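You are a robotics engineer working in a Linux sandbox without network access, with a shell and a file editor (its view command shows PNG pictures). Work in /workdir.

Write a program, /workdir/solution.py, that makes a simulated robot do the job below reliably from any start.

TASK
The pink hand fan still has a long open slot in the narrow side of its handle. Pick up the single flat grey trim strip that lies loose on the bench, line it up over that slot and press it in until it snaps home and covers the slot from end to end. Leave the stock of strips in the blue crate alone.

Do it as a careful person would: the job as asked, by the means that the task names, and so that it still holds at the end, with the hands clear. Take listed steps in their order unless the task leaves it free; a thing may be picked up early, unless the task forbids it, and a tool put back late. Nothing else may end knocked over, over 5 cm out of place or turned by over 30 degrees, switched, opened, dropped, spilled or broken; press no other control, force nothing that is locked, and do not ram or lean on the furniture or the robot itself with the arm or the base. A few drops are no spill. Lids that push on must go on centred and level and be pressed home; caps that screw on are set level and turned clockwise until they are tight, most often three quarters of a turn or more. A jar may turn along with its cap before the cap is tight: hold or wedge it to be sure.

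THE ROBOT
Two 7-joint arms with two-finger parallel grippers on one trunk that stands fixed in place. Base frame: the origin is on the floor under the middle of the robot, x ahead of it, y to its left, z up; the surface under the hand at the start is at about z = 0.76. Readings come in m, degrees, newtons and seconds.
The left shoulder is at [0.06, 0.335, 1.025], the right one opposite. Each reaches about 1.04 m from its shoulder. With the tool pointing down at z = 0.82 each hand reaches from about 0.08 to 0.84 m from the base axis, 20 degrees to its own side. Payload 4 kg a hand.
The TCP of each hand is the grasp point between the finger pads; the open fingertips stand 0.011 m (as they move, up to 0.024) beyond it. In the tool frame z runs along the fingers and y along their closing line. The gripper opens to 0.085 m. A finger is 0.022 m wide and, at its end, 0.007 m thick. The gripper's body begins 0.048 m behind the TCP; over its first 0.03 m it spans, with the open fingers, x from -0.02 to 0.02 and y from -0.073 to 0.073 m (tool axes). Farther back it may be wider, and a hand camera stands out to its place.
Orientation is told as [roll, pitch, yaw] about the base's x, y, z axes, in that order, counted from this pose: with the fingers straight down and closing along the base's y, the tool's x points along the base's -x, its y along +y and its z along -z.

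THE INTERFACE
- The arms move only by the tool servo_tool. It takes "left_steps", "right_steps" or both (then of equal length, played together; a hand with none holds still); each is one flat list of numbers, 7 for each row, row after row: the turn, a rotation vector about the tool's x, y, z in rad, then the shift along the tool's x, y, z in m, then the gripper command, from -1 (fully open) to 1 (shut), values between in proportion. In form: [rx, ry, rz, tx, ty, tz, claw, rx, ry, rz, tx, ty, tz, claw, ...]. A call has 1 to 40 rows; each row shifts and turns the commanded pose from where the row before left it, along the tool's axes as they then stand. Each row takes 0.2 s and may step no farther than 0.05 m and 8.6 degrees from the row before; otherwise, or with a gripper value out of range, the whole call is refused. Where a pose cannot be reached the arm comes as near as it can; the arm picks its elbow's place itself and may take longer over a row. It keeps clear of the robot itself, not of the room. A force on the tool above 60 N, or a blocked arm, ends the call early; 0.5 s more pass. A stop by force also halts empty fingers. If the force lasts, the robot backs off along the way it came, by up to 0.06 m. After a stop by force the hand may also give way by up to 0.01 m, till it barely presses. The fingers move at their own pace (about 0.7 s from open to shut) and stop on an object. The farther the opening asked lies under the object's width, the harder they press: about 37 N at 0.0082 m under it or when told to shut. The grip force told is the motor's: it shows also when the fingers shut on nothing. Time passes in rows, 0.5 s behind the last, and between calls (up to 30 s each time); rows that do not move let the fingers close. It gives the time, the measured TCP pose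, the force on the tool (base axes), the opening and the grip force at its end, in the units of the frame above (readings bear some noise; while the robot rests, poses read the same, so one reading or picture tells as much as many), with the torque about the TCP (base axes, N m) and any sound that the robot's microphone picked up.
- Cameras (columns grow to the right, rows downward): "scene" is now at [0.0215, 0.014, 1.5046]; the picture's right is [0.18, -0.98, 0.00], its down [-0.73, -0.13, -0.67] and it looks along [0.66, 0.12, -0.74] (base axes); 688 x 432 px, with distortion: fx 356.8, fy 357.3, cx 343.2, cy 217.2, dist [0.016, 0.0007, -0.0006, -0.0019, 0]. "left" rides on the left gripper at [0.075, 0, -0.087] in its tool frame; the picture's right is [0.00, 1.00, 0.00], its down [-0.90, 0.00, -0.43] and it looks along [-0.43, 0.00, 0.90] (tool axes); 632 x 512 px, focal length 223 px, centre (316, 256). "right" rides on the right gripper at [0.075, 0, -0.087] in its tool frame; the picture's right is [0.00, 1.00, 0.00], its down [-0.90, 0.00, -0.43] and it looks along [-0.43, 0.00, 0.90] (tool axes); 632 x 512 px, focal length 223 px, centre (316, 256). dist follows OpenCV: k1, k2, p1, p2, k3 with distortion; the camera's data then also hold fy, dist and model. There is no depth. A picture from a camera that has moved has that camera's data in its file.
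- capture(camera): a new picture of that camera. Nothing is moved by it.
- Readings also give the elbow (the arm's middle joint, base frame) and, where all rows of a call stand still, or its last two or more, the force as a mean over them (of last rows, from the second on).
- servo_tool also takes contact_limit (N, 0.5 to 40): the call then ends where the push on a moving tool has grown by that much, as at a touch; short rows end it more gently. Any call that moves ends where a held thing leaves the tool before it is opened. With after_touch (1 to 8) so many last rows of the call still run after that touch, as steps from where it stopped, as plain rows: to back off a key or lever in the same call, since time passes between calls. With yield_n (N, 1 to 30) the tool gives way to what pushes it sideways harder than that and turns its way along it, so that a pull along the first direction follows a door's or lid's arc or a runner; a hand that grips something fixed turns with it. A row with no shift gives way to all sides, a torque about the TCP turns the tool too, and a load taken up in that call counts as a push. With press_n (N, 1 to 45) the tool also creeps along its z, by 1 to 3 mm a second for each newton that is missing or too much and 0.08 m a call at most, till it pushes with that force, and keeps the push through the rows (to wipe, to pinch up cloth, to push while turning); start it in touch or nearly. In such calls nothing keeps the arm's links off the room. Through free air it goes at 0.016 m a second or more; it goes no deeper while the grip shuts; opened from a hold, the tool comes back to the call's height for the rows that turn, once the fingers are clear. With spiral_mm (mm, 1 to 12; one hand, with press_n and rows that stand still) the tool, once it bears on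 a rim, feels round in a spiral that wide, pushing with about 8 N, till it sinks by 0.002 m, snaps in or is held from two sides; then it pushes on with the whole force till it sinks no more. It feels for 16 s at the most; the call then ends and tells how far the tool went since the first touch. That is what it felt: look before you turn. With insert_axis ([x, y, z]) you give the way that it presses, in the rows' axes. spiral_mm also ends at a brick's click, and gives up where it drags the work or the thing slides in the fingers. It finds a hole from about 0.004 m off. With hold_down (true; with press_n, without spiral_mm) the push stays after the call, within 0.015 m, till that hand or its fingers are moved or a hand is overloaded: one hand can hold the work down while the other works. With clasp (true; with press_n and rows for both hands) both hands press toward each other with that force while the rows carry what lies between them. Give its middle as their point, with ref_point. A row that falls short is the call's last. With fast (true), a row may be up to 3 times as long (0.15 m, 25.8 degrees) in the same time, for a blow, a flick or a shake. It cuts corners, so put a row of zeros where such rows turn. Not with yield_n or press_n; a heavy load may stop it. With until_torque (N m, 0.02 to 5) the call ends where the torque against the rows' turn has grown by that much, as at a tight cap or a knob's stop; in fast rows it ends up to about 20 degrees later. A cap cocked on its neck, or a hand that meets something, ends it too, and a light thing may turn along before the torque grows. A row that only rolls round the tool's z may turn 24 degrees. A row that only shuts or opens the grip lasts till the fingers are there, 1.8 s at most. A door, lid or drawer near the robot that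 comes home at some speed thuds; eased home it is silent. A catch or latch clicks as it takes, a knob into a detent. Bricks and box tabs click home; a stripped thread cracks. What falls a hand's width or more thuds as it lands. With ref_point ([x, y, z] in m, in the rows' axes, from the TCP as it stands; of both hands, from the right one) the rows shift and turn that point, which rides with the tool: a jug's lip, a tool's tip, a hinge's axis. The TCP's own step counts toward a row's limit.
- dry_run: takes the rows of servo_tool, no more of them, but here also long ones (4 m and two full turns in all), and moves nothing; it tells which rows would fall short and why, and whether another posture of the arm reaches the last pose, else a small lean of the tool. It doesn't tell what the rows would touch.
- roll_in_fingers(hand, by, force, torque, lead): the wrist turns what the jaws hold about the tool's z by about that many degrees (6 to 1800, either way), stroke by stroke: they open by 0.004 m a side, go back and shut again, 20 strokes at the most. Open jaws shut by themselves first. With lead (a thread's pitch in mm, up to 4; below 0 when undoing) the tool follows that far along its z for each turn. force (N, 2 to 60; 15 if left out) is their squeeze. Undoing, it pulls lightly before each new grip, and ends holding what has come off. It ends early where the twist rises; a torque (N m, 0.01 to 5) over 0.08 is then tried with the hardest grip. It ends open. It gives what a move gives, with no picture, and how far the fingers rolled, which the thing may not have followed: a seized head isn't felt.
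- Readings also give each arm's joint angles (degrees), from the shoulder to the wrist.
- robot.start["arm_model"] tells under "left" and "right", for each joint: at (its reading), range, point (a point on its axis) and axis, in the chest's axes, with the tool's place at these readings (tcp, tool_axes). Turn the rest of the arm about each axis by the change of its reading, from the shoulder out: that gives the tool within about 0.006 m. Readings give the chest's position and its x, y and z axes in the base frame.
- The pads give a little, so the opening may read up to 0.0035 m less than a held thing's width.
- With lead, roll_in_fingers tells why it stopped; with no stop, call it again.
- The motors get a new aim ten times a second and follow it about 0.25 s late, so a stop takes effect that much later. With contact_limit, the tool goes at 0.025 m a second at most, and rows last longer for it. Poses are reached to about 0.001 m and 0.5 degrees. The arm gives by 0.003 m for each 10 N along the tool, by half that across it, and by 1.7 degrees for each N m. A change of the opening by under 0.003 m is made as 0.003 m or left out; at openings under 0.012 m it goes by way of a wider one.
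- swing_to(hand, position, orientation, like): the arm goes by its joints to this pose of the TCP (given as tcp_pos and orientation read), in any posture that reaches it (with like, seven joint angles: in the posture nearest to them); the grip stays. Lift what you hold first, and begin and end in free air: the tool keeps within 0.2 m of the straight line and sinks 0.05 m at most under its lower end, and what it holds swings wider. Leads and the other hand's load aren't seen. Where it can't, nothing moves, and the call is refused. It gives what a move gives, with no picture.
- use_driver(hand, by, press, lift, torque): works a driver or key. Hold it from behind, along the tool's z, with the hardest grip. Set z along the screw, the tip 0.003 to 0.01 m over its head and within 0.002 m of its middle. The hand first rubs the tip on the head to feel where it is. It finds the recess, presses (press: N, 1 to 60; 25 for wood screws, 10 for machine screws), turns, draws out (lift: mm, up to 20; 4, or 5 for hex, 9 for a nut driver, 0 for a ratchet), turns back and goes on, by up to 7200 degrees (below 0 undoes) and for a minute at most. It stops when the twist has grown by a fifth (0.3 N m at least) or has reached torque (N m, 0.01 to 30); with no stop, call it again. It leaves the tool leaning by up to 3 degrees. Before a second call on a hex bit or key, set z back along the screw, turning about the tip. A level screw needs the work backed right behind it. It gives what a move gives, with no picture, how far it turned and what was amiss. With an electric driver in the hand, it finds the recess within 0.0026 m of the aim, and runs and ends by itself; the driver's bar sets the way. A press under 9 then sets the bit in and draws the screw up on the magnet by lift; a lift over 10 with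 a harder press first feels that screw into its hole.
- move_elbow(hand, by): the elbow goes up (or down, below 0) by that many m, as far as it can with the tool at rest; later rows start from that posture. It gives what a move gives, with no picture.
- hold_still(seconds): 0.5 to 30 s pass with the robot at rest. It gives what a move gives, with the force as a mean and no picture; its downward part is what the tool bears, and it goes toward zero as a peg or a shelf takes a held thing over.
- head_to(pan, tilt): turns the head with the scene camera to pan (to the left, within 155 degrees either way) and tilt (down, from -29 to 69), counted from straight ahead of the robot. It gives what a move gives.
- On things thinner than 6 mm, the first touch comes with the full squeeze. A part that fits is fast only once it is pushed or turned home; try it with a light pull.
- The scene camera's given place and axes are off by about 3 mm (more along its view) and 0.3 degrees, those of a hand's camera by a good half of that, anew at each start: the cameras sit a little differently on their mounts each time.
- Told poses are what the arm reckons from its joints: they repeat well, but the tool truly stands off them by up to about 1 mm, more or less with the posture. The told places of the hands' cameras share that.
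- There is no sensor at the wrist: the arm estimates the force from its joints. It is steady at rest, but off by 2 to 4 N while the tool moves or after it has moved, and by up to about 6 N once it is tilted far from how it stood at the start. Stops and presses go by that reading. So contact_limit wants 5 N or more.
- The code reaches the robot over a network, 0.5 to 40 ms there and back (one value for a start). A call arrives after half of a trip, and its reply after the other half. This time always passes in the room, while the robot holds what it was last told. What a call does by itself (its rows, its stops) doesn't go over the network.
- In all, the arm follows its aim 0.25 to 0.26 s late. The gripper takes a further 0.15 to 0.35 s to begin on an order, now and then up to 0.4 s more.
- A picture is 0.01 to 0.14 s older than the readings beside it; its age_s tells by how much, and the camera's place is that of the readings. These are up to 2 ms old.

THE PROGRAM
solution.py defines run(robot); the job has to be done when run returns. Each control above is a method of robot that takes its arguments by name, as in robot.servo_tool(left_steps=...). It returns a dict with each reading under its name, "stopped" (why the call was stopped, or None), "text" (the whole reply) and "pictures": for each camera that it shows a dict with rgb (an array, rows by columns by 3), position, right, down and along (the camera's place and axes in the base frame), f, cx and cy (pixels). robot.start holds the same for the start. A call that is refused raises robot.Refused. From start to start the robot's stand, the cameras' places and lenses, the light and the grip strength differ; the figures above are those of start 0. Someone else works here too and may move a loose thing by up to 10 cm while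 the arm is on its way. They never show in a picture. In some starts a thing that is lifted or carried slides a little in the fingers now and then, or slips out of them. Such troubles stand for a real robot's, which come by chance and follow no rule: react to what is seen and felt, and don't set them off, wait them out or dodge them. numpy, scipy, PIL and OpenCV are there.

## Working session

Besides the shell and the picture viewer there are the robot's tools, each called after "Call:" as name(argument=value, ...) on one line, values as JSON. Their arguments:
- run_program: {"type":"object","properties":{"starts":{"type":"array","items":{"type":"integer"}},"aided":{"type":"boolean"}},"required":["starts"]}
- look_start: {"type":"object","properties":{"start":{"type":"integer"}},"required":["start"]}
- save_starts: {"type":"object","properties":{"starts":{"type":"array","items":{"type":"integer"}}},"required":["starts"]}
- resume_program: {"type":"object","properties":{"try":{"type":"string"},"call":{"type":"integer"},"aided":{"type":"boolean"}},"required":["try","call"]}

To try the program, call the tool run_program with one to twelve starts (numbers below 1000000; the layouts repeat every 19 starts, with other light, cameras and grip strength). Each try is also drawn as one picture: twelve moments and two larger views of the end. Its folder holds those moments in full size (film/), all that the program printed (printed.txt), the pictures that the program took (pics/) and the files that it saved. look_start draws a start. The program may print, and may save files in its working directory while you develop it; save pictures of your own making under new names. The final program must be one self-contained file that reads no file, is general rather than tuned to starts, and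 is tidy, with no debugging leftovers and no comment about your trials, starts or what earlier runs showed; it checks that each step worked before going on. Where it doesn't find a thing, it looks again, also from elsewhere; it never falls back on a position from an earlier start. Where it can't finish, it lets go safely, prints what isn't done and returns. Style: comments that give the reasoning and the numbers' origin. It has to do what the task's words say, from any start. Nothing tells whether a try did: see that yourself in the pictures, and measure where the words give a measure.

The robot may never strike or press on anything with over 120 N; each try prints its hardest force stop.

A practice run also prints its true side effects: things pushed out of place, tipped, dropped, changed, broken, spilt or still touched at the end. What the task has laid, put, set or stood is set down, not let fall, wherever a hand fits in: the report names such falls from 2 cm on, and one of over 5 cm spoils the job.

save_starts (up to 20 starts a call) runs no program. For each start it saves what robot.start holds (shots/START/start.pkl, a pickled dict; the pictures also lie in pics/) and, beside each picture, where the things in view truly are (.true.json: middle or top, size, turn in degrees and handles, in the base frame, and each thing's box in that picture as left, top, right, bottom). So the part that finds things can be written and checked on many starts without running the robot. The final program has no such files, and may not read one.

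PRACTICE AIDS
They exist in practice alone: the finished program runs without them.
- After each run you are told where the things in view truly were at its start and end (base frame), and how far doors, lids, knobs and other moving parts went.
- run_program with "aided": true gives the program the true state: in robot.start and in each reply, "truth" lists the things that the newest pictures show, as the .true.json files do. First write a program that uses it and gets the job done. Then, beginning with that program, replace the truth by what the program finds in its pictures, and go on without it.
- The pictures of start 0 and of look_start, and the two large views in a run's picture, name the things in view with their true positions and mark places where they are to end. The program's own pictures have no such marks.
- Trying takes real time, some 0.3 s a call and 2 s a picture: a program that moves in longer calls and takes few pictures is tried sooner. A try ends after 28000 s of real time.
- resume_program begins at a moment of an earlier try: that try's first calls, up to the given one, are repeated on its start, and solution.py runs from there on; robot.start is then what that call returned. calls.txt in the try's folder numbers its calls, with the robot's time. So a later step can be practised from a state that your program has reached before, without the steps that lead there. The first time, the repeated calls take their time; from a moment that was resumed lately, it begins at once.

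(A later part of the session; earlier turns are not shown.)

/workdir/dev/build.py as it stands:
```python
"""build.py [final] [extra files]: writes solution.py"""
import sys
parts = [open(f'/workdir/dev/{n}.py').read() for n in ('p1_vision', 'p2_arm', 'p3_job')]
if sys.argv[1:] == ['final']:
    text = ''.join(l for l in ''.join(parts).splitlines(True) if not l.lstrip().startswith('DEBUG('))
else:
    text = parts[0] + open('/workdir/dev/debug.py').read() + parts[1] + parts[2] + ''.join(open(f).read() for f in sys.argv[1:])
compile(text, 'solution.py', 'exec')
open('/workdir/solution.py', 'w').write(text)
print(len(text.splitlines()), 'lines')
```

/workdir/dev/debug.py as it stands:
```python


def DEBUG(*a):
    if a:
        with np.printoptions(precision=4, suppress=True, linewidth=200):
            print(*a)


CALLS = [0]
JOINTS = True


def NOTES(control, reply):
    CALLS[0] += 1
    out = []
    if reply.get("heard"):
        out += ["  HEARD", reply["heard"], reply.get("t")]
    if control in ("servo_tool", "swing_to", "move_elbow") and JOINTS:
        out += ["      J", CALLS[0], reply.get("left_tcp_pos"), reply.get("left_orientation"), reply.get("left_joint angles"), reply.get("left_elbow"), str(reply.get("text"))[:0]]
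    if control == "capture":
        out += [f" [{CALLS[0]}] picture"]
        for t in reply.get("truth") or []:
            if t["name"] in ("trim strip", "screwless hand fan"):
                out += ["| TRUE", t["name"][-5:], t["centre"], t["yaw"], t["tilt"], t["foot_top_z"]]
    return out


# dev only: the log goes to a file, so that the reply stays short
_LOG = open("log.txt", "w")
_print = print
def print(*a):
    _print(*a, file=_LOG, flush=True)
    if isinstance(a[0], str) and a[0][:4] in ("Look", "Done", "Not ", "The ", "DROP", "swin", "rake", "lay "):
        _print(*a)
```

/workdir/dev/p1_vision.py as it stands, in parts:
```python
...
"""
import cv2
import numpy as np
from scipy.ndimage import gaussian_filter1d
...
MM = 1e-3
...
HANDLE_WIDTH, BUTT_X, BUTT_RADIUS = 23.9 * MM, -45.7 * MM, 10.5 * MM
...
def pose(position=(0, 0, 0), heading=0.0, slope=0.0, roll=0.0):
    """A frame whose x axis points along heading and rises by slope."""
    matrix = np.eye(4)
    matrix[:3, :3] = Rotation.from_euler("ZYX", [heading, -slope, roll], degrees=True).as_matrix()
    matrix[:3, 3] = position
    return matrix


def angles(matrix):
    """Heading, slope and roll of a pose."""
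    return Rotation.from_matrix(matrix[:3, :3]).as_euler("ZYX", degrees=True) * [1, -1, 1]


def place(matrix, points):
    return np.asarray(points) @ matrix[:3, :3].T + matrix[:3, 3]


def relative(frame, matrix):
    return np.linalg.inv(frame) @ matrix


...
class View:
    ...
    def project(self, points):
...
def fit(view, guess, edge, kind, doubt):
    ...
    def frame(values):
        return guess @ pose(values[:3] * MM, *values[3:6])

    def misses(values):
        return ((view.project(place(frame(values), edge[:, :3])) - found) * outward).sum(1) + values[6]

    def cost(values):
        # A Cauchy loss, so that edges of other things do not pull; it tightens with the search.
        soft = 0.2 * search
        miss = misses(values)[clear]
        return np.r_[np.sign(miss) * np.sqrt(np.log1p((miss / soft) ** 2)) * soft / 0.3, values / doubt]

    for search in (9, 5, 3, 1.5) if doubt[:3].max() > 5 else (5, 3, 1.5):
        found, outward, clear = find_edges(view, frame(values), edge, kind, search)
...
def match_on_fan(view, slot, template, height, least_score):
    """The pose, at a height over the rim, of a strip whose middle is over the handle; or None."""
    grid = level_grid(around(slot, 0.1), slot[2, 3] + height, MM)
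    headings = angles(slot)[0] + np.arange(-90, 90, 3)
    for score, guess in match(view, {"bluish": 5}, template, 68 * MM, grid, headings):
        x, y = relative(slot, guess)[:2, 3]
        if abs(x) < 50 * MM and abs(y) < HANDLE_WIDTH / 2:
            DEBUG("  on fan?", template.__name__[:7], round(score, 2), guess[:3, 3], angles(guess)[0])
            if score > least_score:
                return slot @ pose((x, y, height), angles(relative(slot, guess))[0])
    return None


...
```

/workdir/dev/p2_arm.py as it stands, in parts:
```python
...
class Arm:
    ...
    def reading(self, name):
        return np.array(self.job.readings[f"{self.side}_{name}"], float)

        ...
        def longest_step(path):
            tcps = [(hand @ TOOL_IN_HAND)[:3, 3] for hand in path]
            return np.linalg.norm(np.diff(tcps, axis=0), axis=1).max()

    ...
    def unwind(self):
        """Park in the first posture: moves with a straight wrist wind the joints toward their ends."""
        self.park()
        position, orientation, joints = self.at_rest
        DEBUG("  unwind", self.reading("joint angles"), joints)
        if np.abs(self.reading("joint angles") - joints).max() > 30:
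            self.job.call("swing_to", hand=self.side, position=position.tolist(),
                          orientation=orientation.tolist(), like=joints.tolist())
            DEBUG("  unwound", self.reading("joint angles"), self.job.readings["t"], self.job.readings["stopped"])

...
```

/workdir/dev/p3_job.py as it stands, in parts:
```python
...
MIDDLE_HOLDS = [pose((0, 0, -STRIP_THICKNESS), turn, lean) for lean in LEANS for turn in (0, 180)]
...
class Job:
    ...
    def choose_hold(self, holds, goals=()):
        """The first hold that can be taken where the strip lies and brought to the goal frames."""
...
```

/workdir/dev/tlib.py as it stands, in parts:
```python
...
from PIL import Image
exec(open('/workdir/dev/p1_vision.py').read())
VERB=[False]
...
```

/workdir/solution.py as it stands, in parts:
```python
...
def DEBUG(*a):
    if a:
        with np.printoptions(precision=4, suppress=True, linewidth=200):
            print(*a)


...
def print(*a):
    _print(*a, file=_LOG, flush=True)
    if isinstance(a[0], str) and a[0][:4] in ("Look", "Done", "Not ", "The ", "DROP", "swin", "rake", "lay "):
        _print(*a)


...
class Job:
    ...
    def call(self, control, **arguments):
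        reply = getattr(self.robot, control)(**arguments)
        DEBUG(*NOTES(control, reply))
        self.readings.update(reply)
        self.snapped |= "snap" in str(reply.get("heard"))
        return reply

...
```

Call:
run_program(starts=[28,30,31,32,33,35,36,25], aided=true)

```text
start 28: the program ran to its end; ended at 157 s after 89 calls; force stops 0; side effects: none; picture: runs/044_start28/film.png
truly, at the start (base frame, m): screwless hand fan middle [0.813, -0.078, 0.783], turned -18.0 degrees; trim strip middle [0.72, 0.05, 0.761], turned -90.0 degrees; charging cable middle [0.814, -0.17, 0.763]; red work block middle [0.85, -0.3, 0.775], turned -87.0 degrees; driver bit middle [0.753, -0.511, 0.777], turned to -0.0 degrees (shut 0.0, open 360.0); small screwdriver middle [0.891, -0.374, 0.764], turned -78.0 degrees
truly, at the end (base frame, m): screwless hand fan middle [0.813, -0.081, 0.783], turned -17.0 degrees
truly, parts that move: driver bit turns from 0 (shut) to 360 (open) degrees: -0 at the start, -0 to -0 on the way, -0 at the end; fan head turns from 0 (shut) to 80 (open) degrees: 0 at the start, 0 to 0.8 on the way, 0.8 at the end; fan button slides from 0 (shut) to 1 (open) mm: -0 at the start, -0 to -0 on the way, -0 at the end
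DROP [-10.9   0.6   3.2  -1.2   3.5]
Looking again: dropped on purpose
Looking again: stopped in row 3 (left hand): the held thing left the tool; the commanded pose is now the measured one
Looking again: stopped in row 3 (left hand): the held thing left the tool; the commanded pose is now the measured one
Done: the strip has snapped home and covers the slot.

start 30: the program ran to its end; ended at 225 s after 128 calls; force stops 0; side effects: none; picture: runs/044_start30/film.png
truly, at the start (base frame, m): screwless hand fan middle [0.763, -0.079, 0.783], turned -18.0 degrees; trim strip middle [0.67, 0.05, 0.761], turned -90.0 degrees; charging cable middle [0.764, -0.17, 0.763]; red work block middle [0.8, -0.3, 0.775], turned -88.0 degrees; driver bit middle [0.703, -0.511, 0.777], turned to -0.0 degrees (shut 0.0, open 360.0); small screwdriver middle [0.841, -0.375, 0.764], turned -78.0 degrees; fan head middle [0.847, -0.106, 0.788], turned to 0.0 degrees (shut 0.0, open 80.0)
truly, at the end (base frame, m): screwless hand fan middle [0.764, -0.079, 0.783], turned -18.0 degrees; driver bit middle [0.703, -0.511, 0.777], turned to -0.0 degrees (shut 0.0, open 360.0)
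truly, parts that move: driver bit turns from 0 (shut) to 360 (open) degrees: -0 at the start, -0 to -0 on the way, -0 at the end; fan head turns from 0 (shut) to 80 (open) degrees: 0 at the start, 0 to 0 on the way, 0 at the end; fan button slides from 0 (shut) to 1 (open) mm: -0 at the start, -0 to -0 on the way, -0 at the end
DROP [-58.7   2.   14.7   5.8   5.5]
Looking again: stopped in row 15 (left hand): the held thing left the tool; the commanded pose is now the measured one
lay down True [0.57   0.09   0.7702]
DROP [-4.6 -0.2  4.3  0.1  0.8]
Looking again: dropped on purpose
Looking again: the fingers missed the strip
Done: the strip has snapped home and covers the slot.

start 31: the program ran to its end; ended at 451 s after 235 calls; force stops 0; side effects: none; picture: runs/044_start31/film.png
truly, at the start (base frame, m): screwless hand fan middle [0.813, -0.079, 0.783], turned -18.0 degrees; trim strip middle [0.72, 0.05, 0.761], turned -90.0 degrees
truly, at the end (base frame, m): screwless hand fan middle [0.809, -0.117, 0.783], turned 3.0 degrees
truly, parts that move: fan head turns from 0 (shut) to 80 (open) degrees: 0 at the start, 0 to 1.1 on the way, 1.1 at the end; fan button slides from 0 (shut) to 1 (open) mm: -0 at the start, -0 to -0 on the way, -0 at the end; driver bit turns from 0 (shut) to 360 (open) degrees: -0 at the start, -0 to -0 on the way, -0 at the end
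DROP [-16.2   2.    5.9  10.2  -5.5]
Looking again: dropped on purpose
DROP [-2.3 -3.7  5.2 -2.3  3. ]
Looking again: dropped on purpose
Looking again: the fingers missed the strip
Looking again: the strip lies askew on the slot
Looking again: stopped in row 2 (left hand): the held thing left the tool; the commanded pose is now the measured one
Looking again: the strip is no longer where it lay
swing 21.0
rake [ 0.03    0.022  -0.0154] [-20.959  32.     -0.   ]
lay down True [0.61   0.09   0.7689]
Done: the strip has snapped home and covers the slot.

start 32: the program ran to its end; ended at 504 s after 268 calls; force stops 0; side effects: none; picture: runs/044_start32/film.png
truly, at the start (base frame, m): screwless hand fan middle [0.713, -0.079, 0.783], turned -18.0 degrees; trim strip middle [0.62, 0.05, 0.761], turned -90.0 degrees; charging cable middle [0.714, -0.17, 0.763]; red work block middle [0.75, -0.3, 0.775], turned -88.0 degrees; fan head middle [0.797, -0.106, 0.788], turned to 0.0 degrees (shut 0.0, open 80.0); charging plug middle [0.81, -0.171, 0.765], turned -91.0 degrees; driver bit middle [0.653, -0.511, 0.777], turned to -0.0 degrees (shut 0.0, open 360.0)
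truly, at the end (base frame, m): screwless hand fan middle [0.708, -0.117, 0.783], turned 3.0 degrees; driver bit middle [0.653, -0.511, 0.777], turned to -0.0 degrees (shut 0.0, open 360.0); small screw middle [0.658, -0.357, 0.761], turned 30.0 degrees
truly, parts that move: fan head turns from 0 (shut) to 80 (open) degrees: 0 at the start, 0 to 2.3 on the way, 2.3 at the end; driver bit turns from 0 (shut) to 360 (open) degrees: -0 at the start, -0 to -0 on the way, -0 at the end; fan button slides from 0 (shut) to 1 (open) mm: -0 at the start, -0 to -0 on the way, -0 at the end
DROP [-8.6 -0.2  3.9  1.1  1.9]
Looking again: dropped on purpose
Looking again: the strip lies askew on the slot
DROP [-15.8  -0.6   6.5   6.6  -7.2]
Looking again: dropped on purpose
Looking again: the fingers missed the strip
DROP [-61.8   6.5  18.2   1.8   2.8]
Looking again: dropped on purpose
swing 21.0
rake [ 0.      0.022  -0.0143] [ 5.8473 44.      0.    ]
lay down True [0.53   0.09   0.7701]
Looking again: stopped in row 7 (left hand): the held thing left the tool; the commanded pose is now the measured one
Looking again: stopped in row 4 (left hand): the held thing left the tool; the commanded pose is now the measured one
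lay down True [0.53   0.09   0.7702]
Done: the strip has snapped home and covers the slot.

start 33: the program ran to its end; ended at 326 s after 176 calls; force stops 0; side effects: none; picture: runs/044_start33/film.png
truly, at the start (base frame, m): screwless hand fan middle [0.763, -0.079, 0.783], turned -18.0 degrees; trim strip middle [0.67, 0.05, 0.761], turned -90.0 degrees; charging cable middle [0.764, -0.17, 0.763]
truly, at the end (base frame, m): screwless hand fan middle [0.763, -0.081, 0.783], turned -17.0 degrees; driver bit middle [0.703, -0.511, 0.777], turned to -0.0 degrees (shut 0.0, open 360.0)
truly, parts that move: driver bit turns from 0 (shut) to 360 (open) degrees: -0 at the start, -0 to -0 on the way, -0 at the end; fan head turns from 0 (shut) to 80 (open) degrees: 0 at the start, 0 to 0.2 on the way, 0.2 at the end; fan button slides from 0 (shut) to 1 (open) mm: -0 at the start, -0 to -0 on the way, -0 at the end
DROP [ 9.4 -1.   6.6  1.5 -5.8]
Looking again: dropped on purpose
Looking again: the strip did not snap in
DROP [-72.4   3.8  19.8   3.1  12. ]
Looking again: dropped on purpose
rake [ 0.03   -0.022  -0.0144] [-26.5093  32.       0.    ]
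lay down False [0.57   0.09   0.7707]
DROP [-3.7  0.4  6.9 -0.2  2.3]
Looking again: dropped on purpose
Done: the strip has snapped home and covers the slot.

start 35: the program ran to its end; ended at 156 s after 93 calls; force stops 0; side effects: none; picture: runs/044_start35/film.png
truly, at the start (base frame, m): screwless hand fan middle [0.763, -0.079, 0.783], turned -18.0 degrees; charging cable middle [0.764, -0.17, 0.763]; red work block middle [0.8, -0.3, 0.775], turned -88.0 degrees; driver bit middle [0.703, -0.511, 0.777], turned to -0.0 degrees (shut 0.0, open 360.0); small screwdriver middle [0.841, -0.375, 0.764], turned -78.0 degrees; trim strip middle [0.67, 0.05, 0.761], turned -90.0 degrees
truly, at the end (base frame, m): screwless hand fan middle [0.763, -0.079, 0.783], turned -18.0 degrees; driver bit middle [0.703, -0.511, 0.777], turned to -0.0 degrees (shut 0.0, open 360.0); small screw middle [0.708, -0.357, 0.761], turned 30.0 degrees
truly, parts that move: driver bit turns from 0 (shut) to 360 (open) degrees: -0 at the start, -0 to -0 on the way, -0 at the end; fan head turns from 0 (shut) to 80 (open) degrees: 0 at the start, 0 to 0.1 on the way, 0.1 at the end; fan button slides from 0 (shut) to 1 (open) mm: -0 at the start, -0 to -0 on the way, -0 at the end
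DROP [-0.3 -4.2  7.4  4.6 -1.4]
Looking again: dropped on purpose
DROP [ 9.1  2.8  6.  -3.2 -0.2]
Looking again: dropped on purpose
Looking again: the fingers missed the strip
Done: the strip has snapped home and covers the slot.

start 36: the program ran to its end; ended at 253 s after 142 calls; force stops 0; side effects: none; picture: runs/044_start36/film.png
truly, at the start (base frame, m): screwless hand fan middle [0.763, -0.079, 0.783], turned -18.0 degrees; trim strip middle [0.67, 0.05, 0.761], turned -90.0 degrees; driver bit middle [0.703, -0.511, 0.777], turned to -0.0 degrees (shut 0.0, open 360.0); red work block middle [0.8, -0.3, 0.775], turned -88.0 degrees; small screwdriver middle [0.841, -0.375, 0.764], turned -78.0 degrees; charging cable middle [0.764, -0.17, 0.763]; charging plug middle [0.86, -0.171, 0.765], turned -91.0 degrees; fan head middle [0.847, -0.106, 0.788], turned to 0.0 degrees (shut 0.0, open 80.0); electric screwdriver middle [0.714, -0.648, 0.779], turned -85.0 degrees; start lever middle [0.743, -0.647, 0.779], turned to -0.0 degrees (shut 0.0, open 6.0)
truly, at the end (base frame, m): screwless hand fan middle [0.763, -0.08, 0.783], turned -17.0 degrees; driver bit middle [0.703, -0.511, 0.777], turned to -0.0 degrees (shut 0.0, open 360.0)
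truly, parts that move: driver bit turns from 0 (shut) to 360 (open) degrees: -0 at the start, -0 to -0 on the way, -0 at the end; fan head turns from 0 (shut) to 80 (open) degrees: 0 at the start, 0 to 0.2 on the way, 0.2 at the end; start lever turns from 0 (shut) to 6 (open) degrees: -0 at the start, -0 to -0 on the way, -0 at the end; fan button slides from 0 (shut) to 1 (open) mm: -0 at the start, -0 to -0 on the way, -0 at the end
DROP [-55.7   4.2  19.9  18.5   8.7]
Looking again: dropped on purpose
lay down False [0.57   0.09   0.7699]
DROP [-21.5   0.4   3.9  -0.2   1.2]
Looking again: dropped on purpose
Looking again: stopped in row 3 (left hand): the held thing left the tool; the commanded pose is now the measured one
DROP [-18.    0.9   7.2   1.    1.8]
Looking again: dropped on purpose
Done: the strip has snapped home and covers the slot.

start 25: the program ran to its end; ended at 170 s after 108 calls; force stops 0; side effects: none; picture: runs/044_start25/film.png
truly, at the start (base frame, m): screwless hand fan middle [0.813, -0.079, 0.783], turned -18.0 degrees; charging cable middle [0.814, -0.17, 0.763]; trim strip middle [0.72, 0.05, 0.761], turned -90.0 degrees
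truly, at the end (base frame, m): screwless hand fan middle [0.813, -0.079, 0.783], turned -18.0 degrees
truly, parts that move: fan head turns from 0 (shut) to 80 (open) degrees: 0 at the start, 0 to 0 on the way, 0 at the end; fan button slides from 0 (shut) to 1 (open) mm: -0 at the start, -0 to -0 on the way, -0 at the end; driver bit turns from 0 (shut) to 360 (open) degrees: -0 at the start, -0 to -0 on the way, -0 at the end
DROP [-22.8  -1.5   7.3  -5.9   1.2]
Looking again: dropped on purpose
DROP [-3.2 -1.3  7.   7.8 -6.9]
Looking again: dropped on purpose
DROP [ 3.  -0.4  6.7  9.3 -1.7]
Looking again: dropped on purpose
Done: the strip has snapped home and covers the slot.
```

```bash
cd /workdir && python3 dev/build.py final && awk 'length>100{print FILENAME": "FNR": "length": "$0}' solution.py; python3 -m pyflakes solution.py 2>&1 | head; python3 - <<'EOF'
import re
t=open('/workdir/solution.py').read()
names=set(re.findall(r'^\s*def (\w+)',t,re.M))|set(re.findall(r'\b([A-Z][A-Z_]{2,})\b',t))|set(re.findall(r'self\.(\w+)',t))
for n in sorted(names):
    if len(re.findall(r'\b'+n+r'\b',t))<2: print('once',n)
print([w for w in ('DEBUG','trial','truth','start ','open(','debug') if w in t])
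EOF
grep -n "start" solution.py
```

```text
1056 lines
solution.py: 266: 103:         return ((view.project(place(frame(values), edge[:, :3])) - found) * outward).sum(1) + values[6]
solution.py: 272: 104:         return np.r_[np.sign(miss) * np.sqrt(np.log1p((miss / soft) ** 2)) * soft / 0.3, values / doubt]
solution.py: 434: 101:     """Whether the gripper keeps clear of the fan, which stands on its narrow side and may topple."""
solution.py: 515: 101:             count = int(max(10 * longest_step(fine) / step, np.abs(ends[1] - ends[0])[3:].sum() / 8))
solution.py: 556: 102:             self.at_rest = [self.reading(name) for name in ("tcp_pos", "orientation", "joint angles")]
solution.py: 559: 103:         """Park in the first posture: moves with a straight wrist wind the joints toward their ends."""
solution.py: 984: 101:         """One round: see how things lie, and take the strip as far as it can be taken from there."""
solution.py: 998: 103:             hold = self.choose_hold([pose((along, 0, 0)) @ hold for hold in MIDDLE_HOLDS], [self.slot])
python3.13: No module named pyflakes
once CC_STAT_AREA
once INTER_AREA
once INTER_CUBIC
once TCP
once run
['start ']
441:    return not any(((x > start - margin) & (x < HEAD_X[1] + margin)
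443:                   for start, width, top in ((BUTT_X, HANDLE_WIDTH, 0),
642:        self.robot, self.readings = robot, dict(robot.start)
```

```bash
cd /workdir && python3 - <<'EOF'
def sub(p,pairs):
    t=open(p).read()
    for a,b in pairs:
        assert t.count(a)==1,(p,a,t.count(a))
        t=t.replace(a,b)
    open(p,'w').write(t)
sub('dev/p1_vision.py',[
('''        return ((view.project(place(frame(values), edge[:, :3])) - found) * outward).sum(1) + values[6]
''','''        pixels = view.project(place(frame(values), edge[:, :3]))
        return ((pixels - found) * outward).sum(1) + values[6]
'''),
('''        miss = misses(values)[clear]
        return np.r_[np.sign(miss) * np.sqrt(np.log1p((miss / soft) ** 2)) * soft / 0.3, values / doubt]
''','''        miss = misses(values)[clear]
        miss = np.sign(miss) * np.sqrt(np.log1p((miss / soft) ** 2)) * soft
        return np.r_[miss / 0.3, values / doubt]  # an edge is found to about 0.3 px
'''),
])
sub('dev/p2_arm.py',[
('"""Whether the gripper keeps clear of the fan, which stands on its narrow side and may topple."""','"""Whether the gripper keeps clear of the fan, which stands on its side and may topple."""'),
('''            count = int(max(10 * longest_step(fine) / step, np.abs(ends[1] - ends[0])[3:].sum() / 8))
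''','''            turn = np.abs(ends[1] - ends[0])[3:].sum()
            count = int(max(10 * longest_step(fine) / step, turn / 8))
'''),
('''            self.at_rest = [self.reading(name) for name in ("tcp_pos", "orientation", "joint angles")]
''','''            self.at_rest = list(map(self.reading, ("tcp_pos", "orientation", "joint angles")))
'''),
('"""Park in the first posture: moves with a straight wrist wind the joints toward their ends."""','"""Park in the first posture: moves with a straight wrist wind the joints to their ends."""'),
('''for start, width, top in ((BUTT_X''','''for begin, width, top in ((BUTT_X'''),
('(x > start - margin)','(x > begin - margin)'),
])
sub('dev/p3_job.py',[
('"""One round: see how things lie, and take the strip as far as it can be taken from there."""','"""One round: see how things lie, and take the strip as far as it will go from there."""'),
('''            hold = self.choose_hold([pose((along, 0, 0)) @ hold for hold in MIDDLE_HOLDS], [self.slot])
''','''            holds = [pose((along, 0, 0)) @ hold for hold in MIDDLE_HOLDS]
            hold = self.choose_hold(holds, goals=[self.slot])
'''),
])
EOF
python3 dev/build.py final && awk 'length>100{print FILENAME": "FNR": "length": "$0}' solution.py; sed -n 285,412p solution.py; sed -n 980,1062p solution.py
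```

```text
1060 lines
    slot, share = fit(view, slot, edge, ON_BENCH, (6, 6, 0.7, 3, 0.1, 0.1))
    return slot if share > 0.65 else None  # a strip lying across it hides up to a quarter


def turned_to_cutout(view, strip):
    """The strip's pose with x toward its cut-out; None if it has none, and so is no strip."""
    along, across = np.array([-4, 0, 4])[:, None] * MM, np.linspace(-2.5, 2.5, 5) * MM
    dips = []
    for end in (1, -1):
        patch = np.stack(np.broadcast_arrays(end * (CUTOUT_X + along), across, 0), -1)
        before, middle, after = view.at("blue", place(strip, patch)).mean(1)
        dips.append((before + after) / 2 - middle)
    if abs(dips[0] - dips[1]) < 20:  # the cut-out is darker by 50 levels or more
        return None
    return strip @ pose(heading=0 if dips[0] > dips[1] else 180)


def shows_ring(view, strip):
    """Whether the outer face is up. Needs a view from 0.15 m or nearer."""
    turns = np.radians(np.arange(0, 360, 15))
    circle = np.stack([np.cos(turns), np.sin(turns), 0 * turns], -1)
    circles = (RING_RADIUS + np.array([-1.1, 0, 1.1]) * MM)[:, None, None] * circle
    contrasts = []
    for centre in level_grid(around(pose((RING_X, 0, 0)), 0.6 * MM), 0, 0.3 * MM).reshape(-1, 3):
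        inside, on, outside = view.at("grey", place(strip, centre + circles)).mean(1)
        contrasts.append(((inside + outside) / 2 - on) / max(on, 50))
    return max(contrasts) > 0.03  # even blurred, the ring is 4 % darker; grain makes up to 2 %


def see_flat_strip(view, near):
    """The strip lying flat on the bench within 0.2 m of a place, or None."""
    for score, guess in strip_candidates(view, around(near, 0.2), 1.5 * MM)[:3]:
        if score > 0.4:
            strip, share = fit(view, guess, STRIP_EDGE, ON_BENCH, (5, 5, 5, 4, 0.3, 0.3))
            strip = turned_to_cutout(view, strip)
            if share > 0.75 and strip is not None and abs(strip[2, 3] - guess[2, 3]) < 12 * MM:
                return strip
    return None


def match_on_fan(view, slot, template, height, least_score):
    """The pose, at a height over the rim, of a strip whose middle is over the handle; or None."""
    grid = level_grid(around(slot, 0.1), slot[2, 3] + height, MM)
    headings = angles(slot)[0] + np.arange(-90, 90, 3)
    for score, guess in match(view, {"bluish": 5}, template, 68 * MM, grid, headings):
        x, y = relative(slot, guess)[:2, 3]
        if abs(x) < 50 * MM and abs(y) < HANDLE_WIDTH / 2:
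            if score > least_score:
                return slot @ pose((x, y, height), angles(relative(slot, guess))[0])
    return None


def see_strip_on_fan(view, slot):
    """The strip lying on the handle or in its recess, or None."""
    # It scores about 0.8; the face of an upright strip, seen aslant, scores about 0.6.
    guess = match_on_fan(view, slot, strip_template, STRIP_THICKNESS, 0.68)
    if guess is None:
        return None
    strip, share = fit(view, guess, STRIP_EDGE, ON_FAN, (3, 3, 0.7, 3, 0.3, 0.3))
    return turned_to_cutout(view, strip) if share > 0.55 else None


def see_upright_on_fan(view, slot):
    """The strip standing on its edge across the slot, or None."""
    # It scores about 0.6 from above; the edges of a flat strip or of the handle up to 0.4.
    return match_on_fan(view, slot, upright_strip_template, 9 * MM, 0.49)


def see_leaning_strip(view, near):
    """Place and direction of a strip that leans on something, or None.

    Its outline may then be anything, so it is known by its colour: in light or shade its blue
    exceeds its red and green by 15 % or more, that of the other pale things by 12 % at the most.
    """
    grid = level_grid(around(near, 0.2), BENCH_Z + STRIP_WIDTH, MM)
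    bluish, red = (cv2.GaussianBlur(view.at(layer, grid), (0, 0), 1) for layer in ("bluish", "red"))
    coloured = (bluish > 0.13 * np.maximum(red, 100)) & (red > 55)  # dark things are left out
    _, labels, stats, _ = cv2.connectedComponentsWithStats(np.uint8(coloured))
    bars = []
    for label in 1 + np.flatnonzero(stats[1:, cv2.CC_STAT_AREA] > 80):
        points = grid[labels == label]
        variances, axes = np.linalg.eigh(np.cov(points[:, :2].T))
        width, length = np.sqrt(12 * np.abs(variances))  # as for an evenly filled bar
        if 0.6 < length / STRIP_LENGTH < 1.25 and width < 1.4 * STRIP_WIDTH:
            bars.append(pose(points.mean(0), np.degrees(np.arctan2(axes[1, 1], axes[0, 1]))))
    return min(bars, key=lambda bar: np.linalg.norm((bar - near)[:2, 3]), default=None)


def see_upright_strip(view, near):
    """The same for a strip that stands on its edge, and so is too thin to show much colour."""
    grid = level_grid(around(near, 0.14), BENCH_Z + STRIP_WIDTH, MM)
    score, strip = match(view, {"blue": 12, "bluish": 3}, upright_strip_template, 68 * MM, grid,
                         range(0, 180, 2))[0]
    return strip if score > 0.62 else None  # the bench's own edge scores up to 0.6


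def see_slot(view, near, may_be_covered=False):
    """The slot's pose if the fan is within 0.25 m of a place, or None."""
    for score, fan in fan_candidates(view, around(near, 0.25), 2 * MM)[:2]:
        if score > 0.5:
            grid = level_grid(around(fan, 60 * MM), fan[2, 3] - SLOT_DEPTH, MM)
            headings = angles(fan)[0] + np.linspace(-5, 5, 9)
            guess = match(view, {"grey": 10}, slot_template, 43 * MM, grid, headings)[0][1]
            slot, share = fit(view, guess @ pose((0, 0, SLOT_DEPTH), slope=FAN_SLOPE),
                              SLOT_EDGE, DARK_HOLE, (5, 5, 5, 4, 0.2, 0.2))
            if share > 0.85 and abs(slot[2, 3] - fan[2, 3]) < 10 * MM:
                return slot
            if may_be_covered:
                return fit_handle(view, at_height(fan, near[2, 3]) @ pose(slope=FAN_SLOPE))
    return None


def bare_places(view, strip):
    """Points of the bench, each with its distance from the nearest edge or thing but the strip."""
    cell = 4 * MM
    grid = level_grid(BENCH_ZONE, BENCH_Z + STRIP_THICKNESS, cell)
    grey = view.at("grey", grid)
    plain = (np.abs(grey - cv2.blur(grey, (9, 9))) < 18) & (grey > 0)  # the mats are mottled by 10
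    plain |= np.linalg.norm(grid - strip[:3, 3], axis=-1) < 0.07
    room = cell * cv2.distanceTransform(np.pad(np.uint8(plain), 1), cv2.DIST_L2, 5)[1:-1, 1:-1]
    places = zip(grid[::5, ::5].reshape(-1, 3), room[::5, ::5].ravel())
    return [(point, free) for point, free in places if free > 0.11]  # strip and gripper need that


# ------------------------------------------------------------------------------------------ arm

# Hand frame: the back corner of the nearly shut fingertips, half a finger's width behind the TCP
# and 24 mm beyond it; z runs up the fingers and x toward the camera. With a slope the hand leans
        if not self.snapped:
            self.resisted = True
            raise Setback("the strip did not snap in")

    # The whole

    def advance(self):
        """One round: see how things lie, and take the strip as far as it will go from there."""
        self.slot = self.find_fan()
        self.lie, self.strip = self.find_strip()
        if self.lie == "upright on the fan":
            hold = self.choose_hold(MIDDLE_HOLDS)
            if hold is not None:
                self.approach(hold)
                self.lift_off(hold)
                return
        elif self.lie != "unsettled":
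            # A strip in line with the slot has sunk in at one end, and only the other stands proud.
            covering = agree(self.slot, self.strip, *COVERING)
            half_sunk = agree(self.slot, self.strip, *IN_LINE) and not covering
            along = 31 * MM * np.sign(relative(self.slot, self.strip)[0, 3]) if half_sunk else 0
            holds = [pose((along, 0, 0)) @ hold for hold in MIDDLE_HOLDS]
            hold = self.choose_hold(holds, goals=[self.slot])
            if hold is not None and self.approach(hold):
                if half_sunk:
                    self.pinch(hold)
                    self.shift_home(hold)
                elif self.resisted or not covering:
                    self.pinch(hold)
                    self.seat()
                self.press()
                return
            hold = self.choose_hold(END_HOLDS)
            if hold is not None:
                face_up = self.approach(hold)
                self.pinch(hold)
                self.lay_down(turn_over=not face_up)
                return
        if "on the fan" in self.lie:
            raise Unfinished("no hand gets hold of the strip, which lies loose on the fan")
        stroke = self.choose_stroke()
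        if stroke is None:
            self.swing_fan_aside()
        else:
            self.rake(stroke)

    def work(self):
        view = self.survey(pan=0)
        self.slot = fan_candidates(view, BENCH_ZONE, 3 * MM)[0][1]
        self.strip = strip_candidates(view, BENCH_ZONE, 3 * MM)[0][1]
        self.bare = bare_places(view, self.strip)
        for done in range(ROUNDS):
            try:
                if done:
                    self.let_go()
                    self.arm.unwind()
                self.advance()
            except Setback as setback:
                print("Looking again:", setback)
            if self.snapped:
                return
        raise Unfinished(f"it did not snap in within {ROUNDS} rounds")


def run(robot):
    job = Job(robot)
    try:
        job.work()
        if job.covers_slot():
            print("Done: the strip has snapped home and covers the slot.")
        else:
            print("The strip has snapped in, but it is not seen to cover the slot.")
    except (Unfinished, Setback, robot.Refused) as reason:
        print("Not done: the strip is not pressed into the slot, because", reason)
    try:
        job.let_go()
    except (Unfinished, Setback, robot.Refused):
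        job.arm.move(at_height(job.arm.hand(), job.bench), step=5 * MM, contact_limit=5)
        job.arm.opening = STRADDLE_OPENING
        job.arm.move(job.arm.hand())
    job.arm.park()
```

```bash
cd /workdir && python3 - <<'EOF'
def sub(p,pairs):
    t=open(p).read()
    for a,b in pairs:
        assert t.count(a)==1,(p,a,t.count(a))
        t=t.replace(a,b)
    open(p,'w').write(t)
sub('dev/p1_vision.py',[
('import cv2\n','from contextlib import suppress\n\nimport cv2\n'),
('''        if abs(x) < 50 * MM and abs(y) < HANDLE_WIDTH / 2:
            DEBUG("  on fan?", template.__name__[:7], round(score, 2), guess[:3, 3], angles(guess)[0])
            if score > least_score:
                return slot @ pose((x, y, height), angles(relative(slot, guess))[0])
''','''        DEBUG("  on fan?", template.__name__[:7], round(score, 2), guess[:3, 3], angles(guess)[0])
        if score > least_score and abs(x) < 50 * MM and abs(y) < HANDLE_WIDTH / 2:
            return slot @ pose((x, y, height), angles(relative(slot, guess))[0])
'''),
])
sub('dev/p2_arm.py',[
('''            self.job.call("swing_to", hand=self.side, position=position.tolist(),
                          orientation=orientation.tolist(), like=joints.tolist())
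''','''            with suppress(self.job.robot.Refused):  # then the posture as it is has to do
                self.job.call("swing_to", hand=self.side, position=position.tolist(),
                              orientation=orientation.tolist(), like=joints.tolist())
'''),
])
EOF
python3 dev/build.py final && awk 'length>100{print FILENAME": "FNR": "length": "$0}' solution.py; grep -c DEBUG solution.py; cp solution.py dev/final_v1.py
```

```text
1062 lines
0
```

Call:
run_program(starts=[101,202,303,404,505,606,707,808,909,1010,1111,1212])

```text
start 101: the program ran to its end; ended at 83 s after 52 calls; force stops 0; side effects: none; picture: runs/045_start101/film.png
truly, at the start (base frame, m): screwless hand fan middle [0.813, -0.079, 0.783], turned -18.0 degrees; charging cable middle [0.814, -0.17, 0.763]; driver bit middle [0.753, -0.511, 0.777], turned to -0.0 degrees (shut 0.0, open 360.0); red work block middle [0.85, -0.3, 0.775], turned -88.0 degrees
truly, at the end (base frame, m): screwless hand fan middle [0.813, -0.079, 0.783], turned -18.0 degrees
truly, parts that move: driver bit turns from 0 (shut) to 360 (open) degrees: -0 at the start, -0 to -0 on the way, -0 at the end; fan head turns from 0 (shut) to 80 (open) degrees: 0 at the start, 0 to 0 on the way, 0 at the end; fan button slides from 0 (shut) to 1 (open) mm: -0 at the start, -0 to -0 on the way, -0 at the end
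Done: the strip has snapped home and covers the slot.

start 202: the program ran to its end; ended at 162 s after 94 calls; force stops 0; side effects: none; picture: runs/045_start202/film.png
truly, at the start (base frame, m): screwless hand fan middle [0.813, -0.078, 0.783], turned -18.0 degrees; trim strip middle [0.72, 0.05, 0.761], turned -90.0 degrees; charging cable middle [0.814, -0.17, 0.763]; red work block middle [0.85, -0.3, 0.775], turned -87.0 degrees
truly, at the end (base frame, m): screwless hand fan middle [0.813, -0.079, 0.783], turned -18.0 degrees
truly, parts that move: fan head turns from 0 (shut) to 80 (open) degrees: 0 at the start, 0 to 0 on the way, 0 at the end; fan button slides from 0 (shut) to 1 (open) mm: -0 at the start, -0 to -0 on the way, -0 at the end; driver bit turns from 0 (shut) to 360 (open) degrees: -0 at the start, -0 to -0 on the way, -0 at the end
Looking again: stopped in row 11 (left hand): the held thing left the tool; the commanded pose is now the measured one
Done: the strip has snapped home and covers the slot.

start 303: the program ran to its end; ended at 76 s after 46 calls; force stops 0; side effects: none; picture: runs/045_start303/film.png
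truly, at the start (base frame, m): screwless hand fan middle [0.763, -0.079, 0.783], turned -18.0 degrees; trim strip middle [0.67, 0.05, 0.761], turned -90.0 degrees
truly, at the end (base frame, m): screwless hand fan middle [0.763, -0.079, 0.783], turned -18.0 degrees; driver bit middle [0.703, -0.511, 0.777], turned to -0.0 degrees (shut 0.0, open 360.0); small screw middle [0.708, -0.357, 0.761], turned 30.0 degrees
truly, parts that move: driver bit turns from 0 (shut) to 360 (open) degrees: -0 at the start, -0 to -0 on the way, -0 at the end; fan head turns from 0 (shut) to 80 (open) degrees: 0 at the start, 0 to 0 on the way, 0 at the end; fan button slides from 0 (shut) to 1 (open) mm: -0 at the start, -0 to -0 on the way, -0 at the end
Done: the strip has snapped home and covers the slot.

start 404: the program ran to its end; ended at 77 s after 45 calls; force stops 0; side effects: none; picture: runs/045_start404/film.png
truly, at the start (base frame, m): screwless hand fan middle [0.763, -0.079, 0.783], turned -18.0 degrees; trim strip middle [0.67, 0.05, 0.761], turned -90.0 degrees; charging cable middle [0.764, -0.17, 0.763]; red work block middle [0.8, -0.3, 0.775], turned -88.0 degrees; small screwdriver middle [0.841, -0.375, 0.764], turned -78.0 degrees; fan head middle [0.847, -0.106, 0.788], turned to 0.0 degrees (shut 0.0, open 80.0); driver bit middle [0.703, -0.511, 0.777], turned to -0.0 degrees (shut 0.0, open 360.0); charging plug middle [0.86, -0.171, 0.765], turned -91.0 degrees
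truly, at the end (base frame, m): screwless hand fan middle [0.763, -0.079, 0.783], turned -18.0 degrees; driver bit middle [0.703, -0.511, 0.777], turned to -0.0 degrees (shut 0.0, open 360.0)
truly, parts that move: fan head turns from 0 (shut) to 80 (open) degrees: 0 at the start, 0 to 0 on the way, 0 at the end; driver bit turns from 0 (shut) to 360 (open) degrees: -0 at the start, -0 to -0 on the way, -0 at the end; fan button slides from 0 (shut) to 1 (open) mm: -0 at the start, -0 to -0 on the way, -0 at the end
Done: the strip has snapped home and covers the slot.

start 505: the program ran to its end; ended at 73 s after 44 calls; force stops 0; side effects: none; picture: runs/045_start505/film.png
truly, at the start (base frame, m): screwless hand fan middle [0.763, -0.078, 0.783], turned -18.0 degrees; trim strip middle [0.67, 0.05, 0.761], turned -90.0 degrees; charging cable middle [0.764, -0.17, 0.763]; red work block middle [0.8, -0.3, 0.775], turned -87.0 degrees; driver bit middle [0.703, -0.511, 0.777], turned to -0.0 degrees (shut 0.0, open 360.0); small screwdriver middle [0.841, -0.374, 0.764], turned -78.0 degrees
truly, at the end (base frame, m): screwless hand fan middle [0.763, -0.079, 0.783], turned -18.0 degrees; driver bit middle [0.703, -0.511, 0.777], turned to -0.0 degrees (shut 0.0, open 360.0); small screw middle [0.708, -0.357, 0.761], turned 30.0 degrees
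truly, parts that move: driver bit turns from 0 (shut) to 360 (open) degrees: -0 at the start, -0 to -0 on the way, -0 at the end; fan head turns from 0 (shut) to 80 (open) degrees: 0 at the start, 0 to 0 on the way, 0 at the end; fan button slides from 0 (shut) to 1 (open) mm: -0 at the start, -0 to -0 on the way, -0 at the end
Done: the strip has snapped home and covers the slot.

start 606: the program ran to its end; ended at 76 s after 46 calls; force stops 0; side effects: none; picture: runs/045_start606/film.png
truly, at the start (base frame, m): screwless hand fan middle [0.763, -0.079, 0.783], turned -18.0 degrees; trim strip middle [0.67, 0.05, 0.761], turned -90.0 degrees; charging cable middle [0.764, -0.17, 0.763]; red work block middle [0.8, -0.3, 0.775], turned -88.0 degrees; driver bit middle [0.703, -0.511, 0.777], turned to -0.0 degrees (shut 0.0, open 360.0); small screwdriver middle [0.841, -0.375, 0.764], turned -78.0 degrees; fan head middle [0.847, -0.106, 0.788], turned to 0.0 degrees (shut 0.0, open 80.0)
truly, at the end (base frame, m): screwless hand fan middle [0.763, -0.079, 0.783], turned -18.0 degrees; driver bit middle [0.703, -0.511, 0.777], turned to -0.0 degrees (shut 0.0, open 360.0)
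truly, parts that move: driver bit turns from 0 (shut) to 360 (open) degrees: -0 at the start, -0 to -0 on the way, -0 at the end; fan head turns from 0 (shut) to 80 (open) degrees: 0 at the start, 0 to 0 on the way, 0 at the end; fan button slides from 0 (shut) to 1 (open) mm: -0 at the start, -0 to -0 on the way, -0 at the end
Done: the strip has snapped home and covers the slot.

start 707: the program ran to its end; ended at 77 s after 50 calls; force stops 0; side effects: none; picture: runs/045_start707/film.png
truly, at the start (base frame, m): screwless hand fan middle [0.713, -0.079, 0.783], turned -18.0 degrees; trim strip middle [0.62, 0.05, 0.761], turned -90.0 degrees; red work block middle [0.75, -0.3, 0.775], turned -88.0 degrees; charging cable middle [0.714, -0.17, 0.763]; driver bit middle [0.653, -0.511, 0.777], turned to -0.0 degrees (shut 0.0, open 360.0); small screwdriver middle [0.791, -0.375, 0.764], turned -78.0 degrees
truly, at the end (base frame, m): screwless hand fan middle [0.713, -0.079, 0.783], turned -18.0 degrees; driver bit middle [0.653, -0.511, 0.777], turned to -0.0 degrees (shut 0.0, open 360.0); small screw middle [0.658, -0.357, 0.761], turned 30.0 degrees
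truly, parts that move: driver bit turns from 0 (shut) to 360 (open) degrees: -0 at the start, -0 to -0 on the way, -0 at the end; fan head turns from 0 (shut) to 80 (open) degrees: 0 at the start, 0 to 0 on the way, 0 at the end; fan button slides from 0 (shut) to 1 (open) mm: -0 at the start, -0 to -0 on the way, -0 at the end
Done: the strip has snapped home and covers the slot.

start 808: the program ran to its end; ended at 93 s after 56 calls; force stops 0; side effects: none; picture: runs/045_start808/film.png
truly, at the start (base frame, m): screwless hand fan middle [0.713, -0.079, 0.783], turned -18.0 degrees; trim strip middle [0.62, 0.05, 0.761], turned -90.0 degrees; charging cable middle [0.714, -0.17, 0.763]; red work block middle [0.75, -0.3, 0.775], turned -88.0 degrees; fan head middle [0.797, -0.106, 0.788], turned to 0.0 degrees (shut 0.0, open 80.0); charging plug middle [0.81, -0.171, 0.765], turned -91.0 degrees; driver bit middle [0.653, -0.511, 0.777], turned to -0.0 degrees (shut 0.0, open 360.0)
truly, at the end (base frame, m): screwless hand fan middle [0.713, -0.079, 0.783], turned -18.0 degrees; driver bit middle [0.653, -0.511, 0.777], turned to -0.0 degrees (shut 0.0, open 360.0); small screw middle [0.658, -0.357, 0.761], turned 30.0 degrees
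truly, parts that move: fan head turns from 0 (shut) to 80 (open) degrees: 0 at the start, 0 to 0 on the way, 0 at the end; driver bit turns from 0 (shut) to 360 (open) degrees: -0 at the start, -0 to -0 on the way, -0 at the end; fan button slides from 0 (shut) to 1 (open) mm: -0 at the start, -0 to -0 on the way, -0 at the end
Looking again: the strip lies askew on the slot
Done: the strip has snapped home and covers the slot.

start 909: the program ran to its end; ended at 77 s after 46 calls; force stops 0; side effects: none; picture: runs/045_start909/film.png
truly, at the start (base frame, m): screwless hand fan middle [0.763, -0.078, 0.783], turned -18.0 degrees; trim strip middle [0.67, 0.05, 0.761], turned -90.0 degrees
truly, at the end (base frame, m): screwless hand fan middle [0.763, -0.079, 0.783], turned -18.0 degrees; driver bit middle [0.703, -0.511, 0.777], turned to -0.0 degrees (shut 0.0, open 360.0); small screw middle [0.708, -0.357, 0.761], turned 30.0 degrees
truly, parts that move: driver bit turns from 0 (shut) to 360 (open) degrees: -0 at the start, -0 to -0 on the way, -0 at the end; fan head turns from 0 (shut) to 80 (open) degrees: 0 at the start, 0 to 0 on the way, 0 at the end; fan button slides from 0 (shut) to 1 (open) mm: -0 at the start, -0 to -0 on the way, -0 at the end
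Done: the strip has snapped home and covers the slot.

start 1010: the program ran to its end; ended at 79 s after 49 calls; force stops 0; side effects: none; picture: runs/045_start1010/film.png
truly, at the start (base frame, m): screwless hand fan middle [0.813, -0.078, 0.783], turned -18.0 degrees; trim strip middle [0.72, 0.05, 0.761], turned -90.0 degrees; charging cable middle [0.814, -0.17, 0.763]; red work block middle [0.85, -0.3, 0.775], turned -87.0 degrees
truly, at the end (base frame, m): screwless hand fan middle [0.814, -0.078, 0.783], turned -18.0 degrees
truly, parts that move: fan head turns from 0 (shut) to 80 (open) degrees: 0 at the start, 0 to 0 on the way, 0 at the end; fan button slides from 0 (shut) to 1 (open) mm: -0 at the start, -0 to -0 on the way, -0 at the end
Done: the strip has snapped home and covers the slot.

start 1111: the program ran to its end; ended at 108 s after 61 calls; force stops 0; side effects: none; picture: runs/045_start1111/film.png
truly, at the start (base frame, m): screwless hand fan middle [0.813, -0.079, 0.783], turned -18.0 degrees; trim strip middle [0.72, 0.05, 0.761], turned -90.0 degrees; charging cable middle [0.814, -0.17, 0.763]
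truly, at the end (base frame, m): screwless hand fan middle [0.813, -0.079, 0.783], turned -18.0 degrees
truly, parts that move: fan head turns from 0 (shut) to 80 (open) degrees: 0 at the start, 0 to 0 on the way, 0 at the end; fan button slides from 0 (shut) to 1 (open) mm: -0 at the start, -0 to -0 on the way, -0 at the end; driver bit turns from 0 (shut) to 360 (open) degrees: -0 at the start, -0 to -0 on the way, -0 at the end
Looking again: the fingers felt nothing where they should have touched
Done: the strip has snapped home and covers the slot.

start 1212: the program ran to its end; ended at 74 s after 45 calls; force stops 0; side effects: none; picture: runs/045_start1212/film.png
truly, at the start (base frame, m): screwless hand fan middle [0.763, -0.079, 0.783], turned -18.0 degrees; trim strip middle [0.67, 0.05, 0.761], turned -90.0 degrees; charging cable middle [0.764, -0.17, 0.763]; red work block middle [0.8, -0.3, 0.775], turned -88.0 degrees
truly, at the end (base frame, m): screwless hand fan middle [0.763, -0.079, 0.783], turned -18.0 degrees; driver bit middle [0.703, -0.511, 0.777], turned to -0.0 degrees (shut 0.0, open 360.0)
truly, parts that move: driver bit turns from 0 (shut) to 360 (open) degrees: -0 at the start, -0 to -0 on the way, -0 at the end; fan head turns from 0 (shut) to 80 (open) degrees: 0 at the start, 0 to 0 on the way, 0 at the end; fan button slides from 0 (shut) to 1 (open) mm: -0 at the start, -0 to -0 on the way, -0 at the end
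Done: the strip has snapped home and covers the slot.
```

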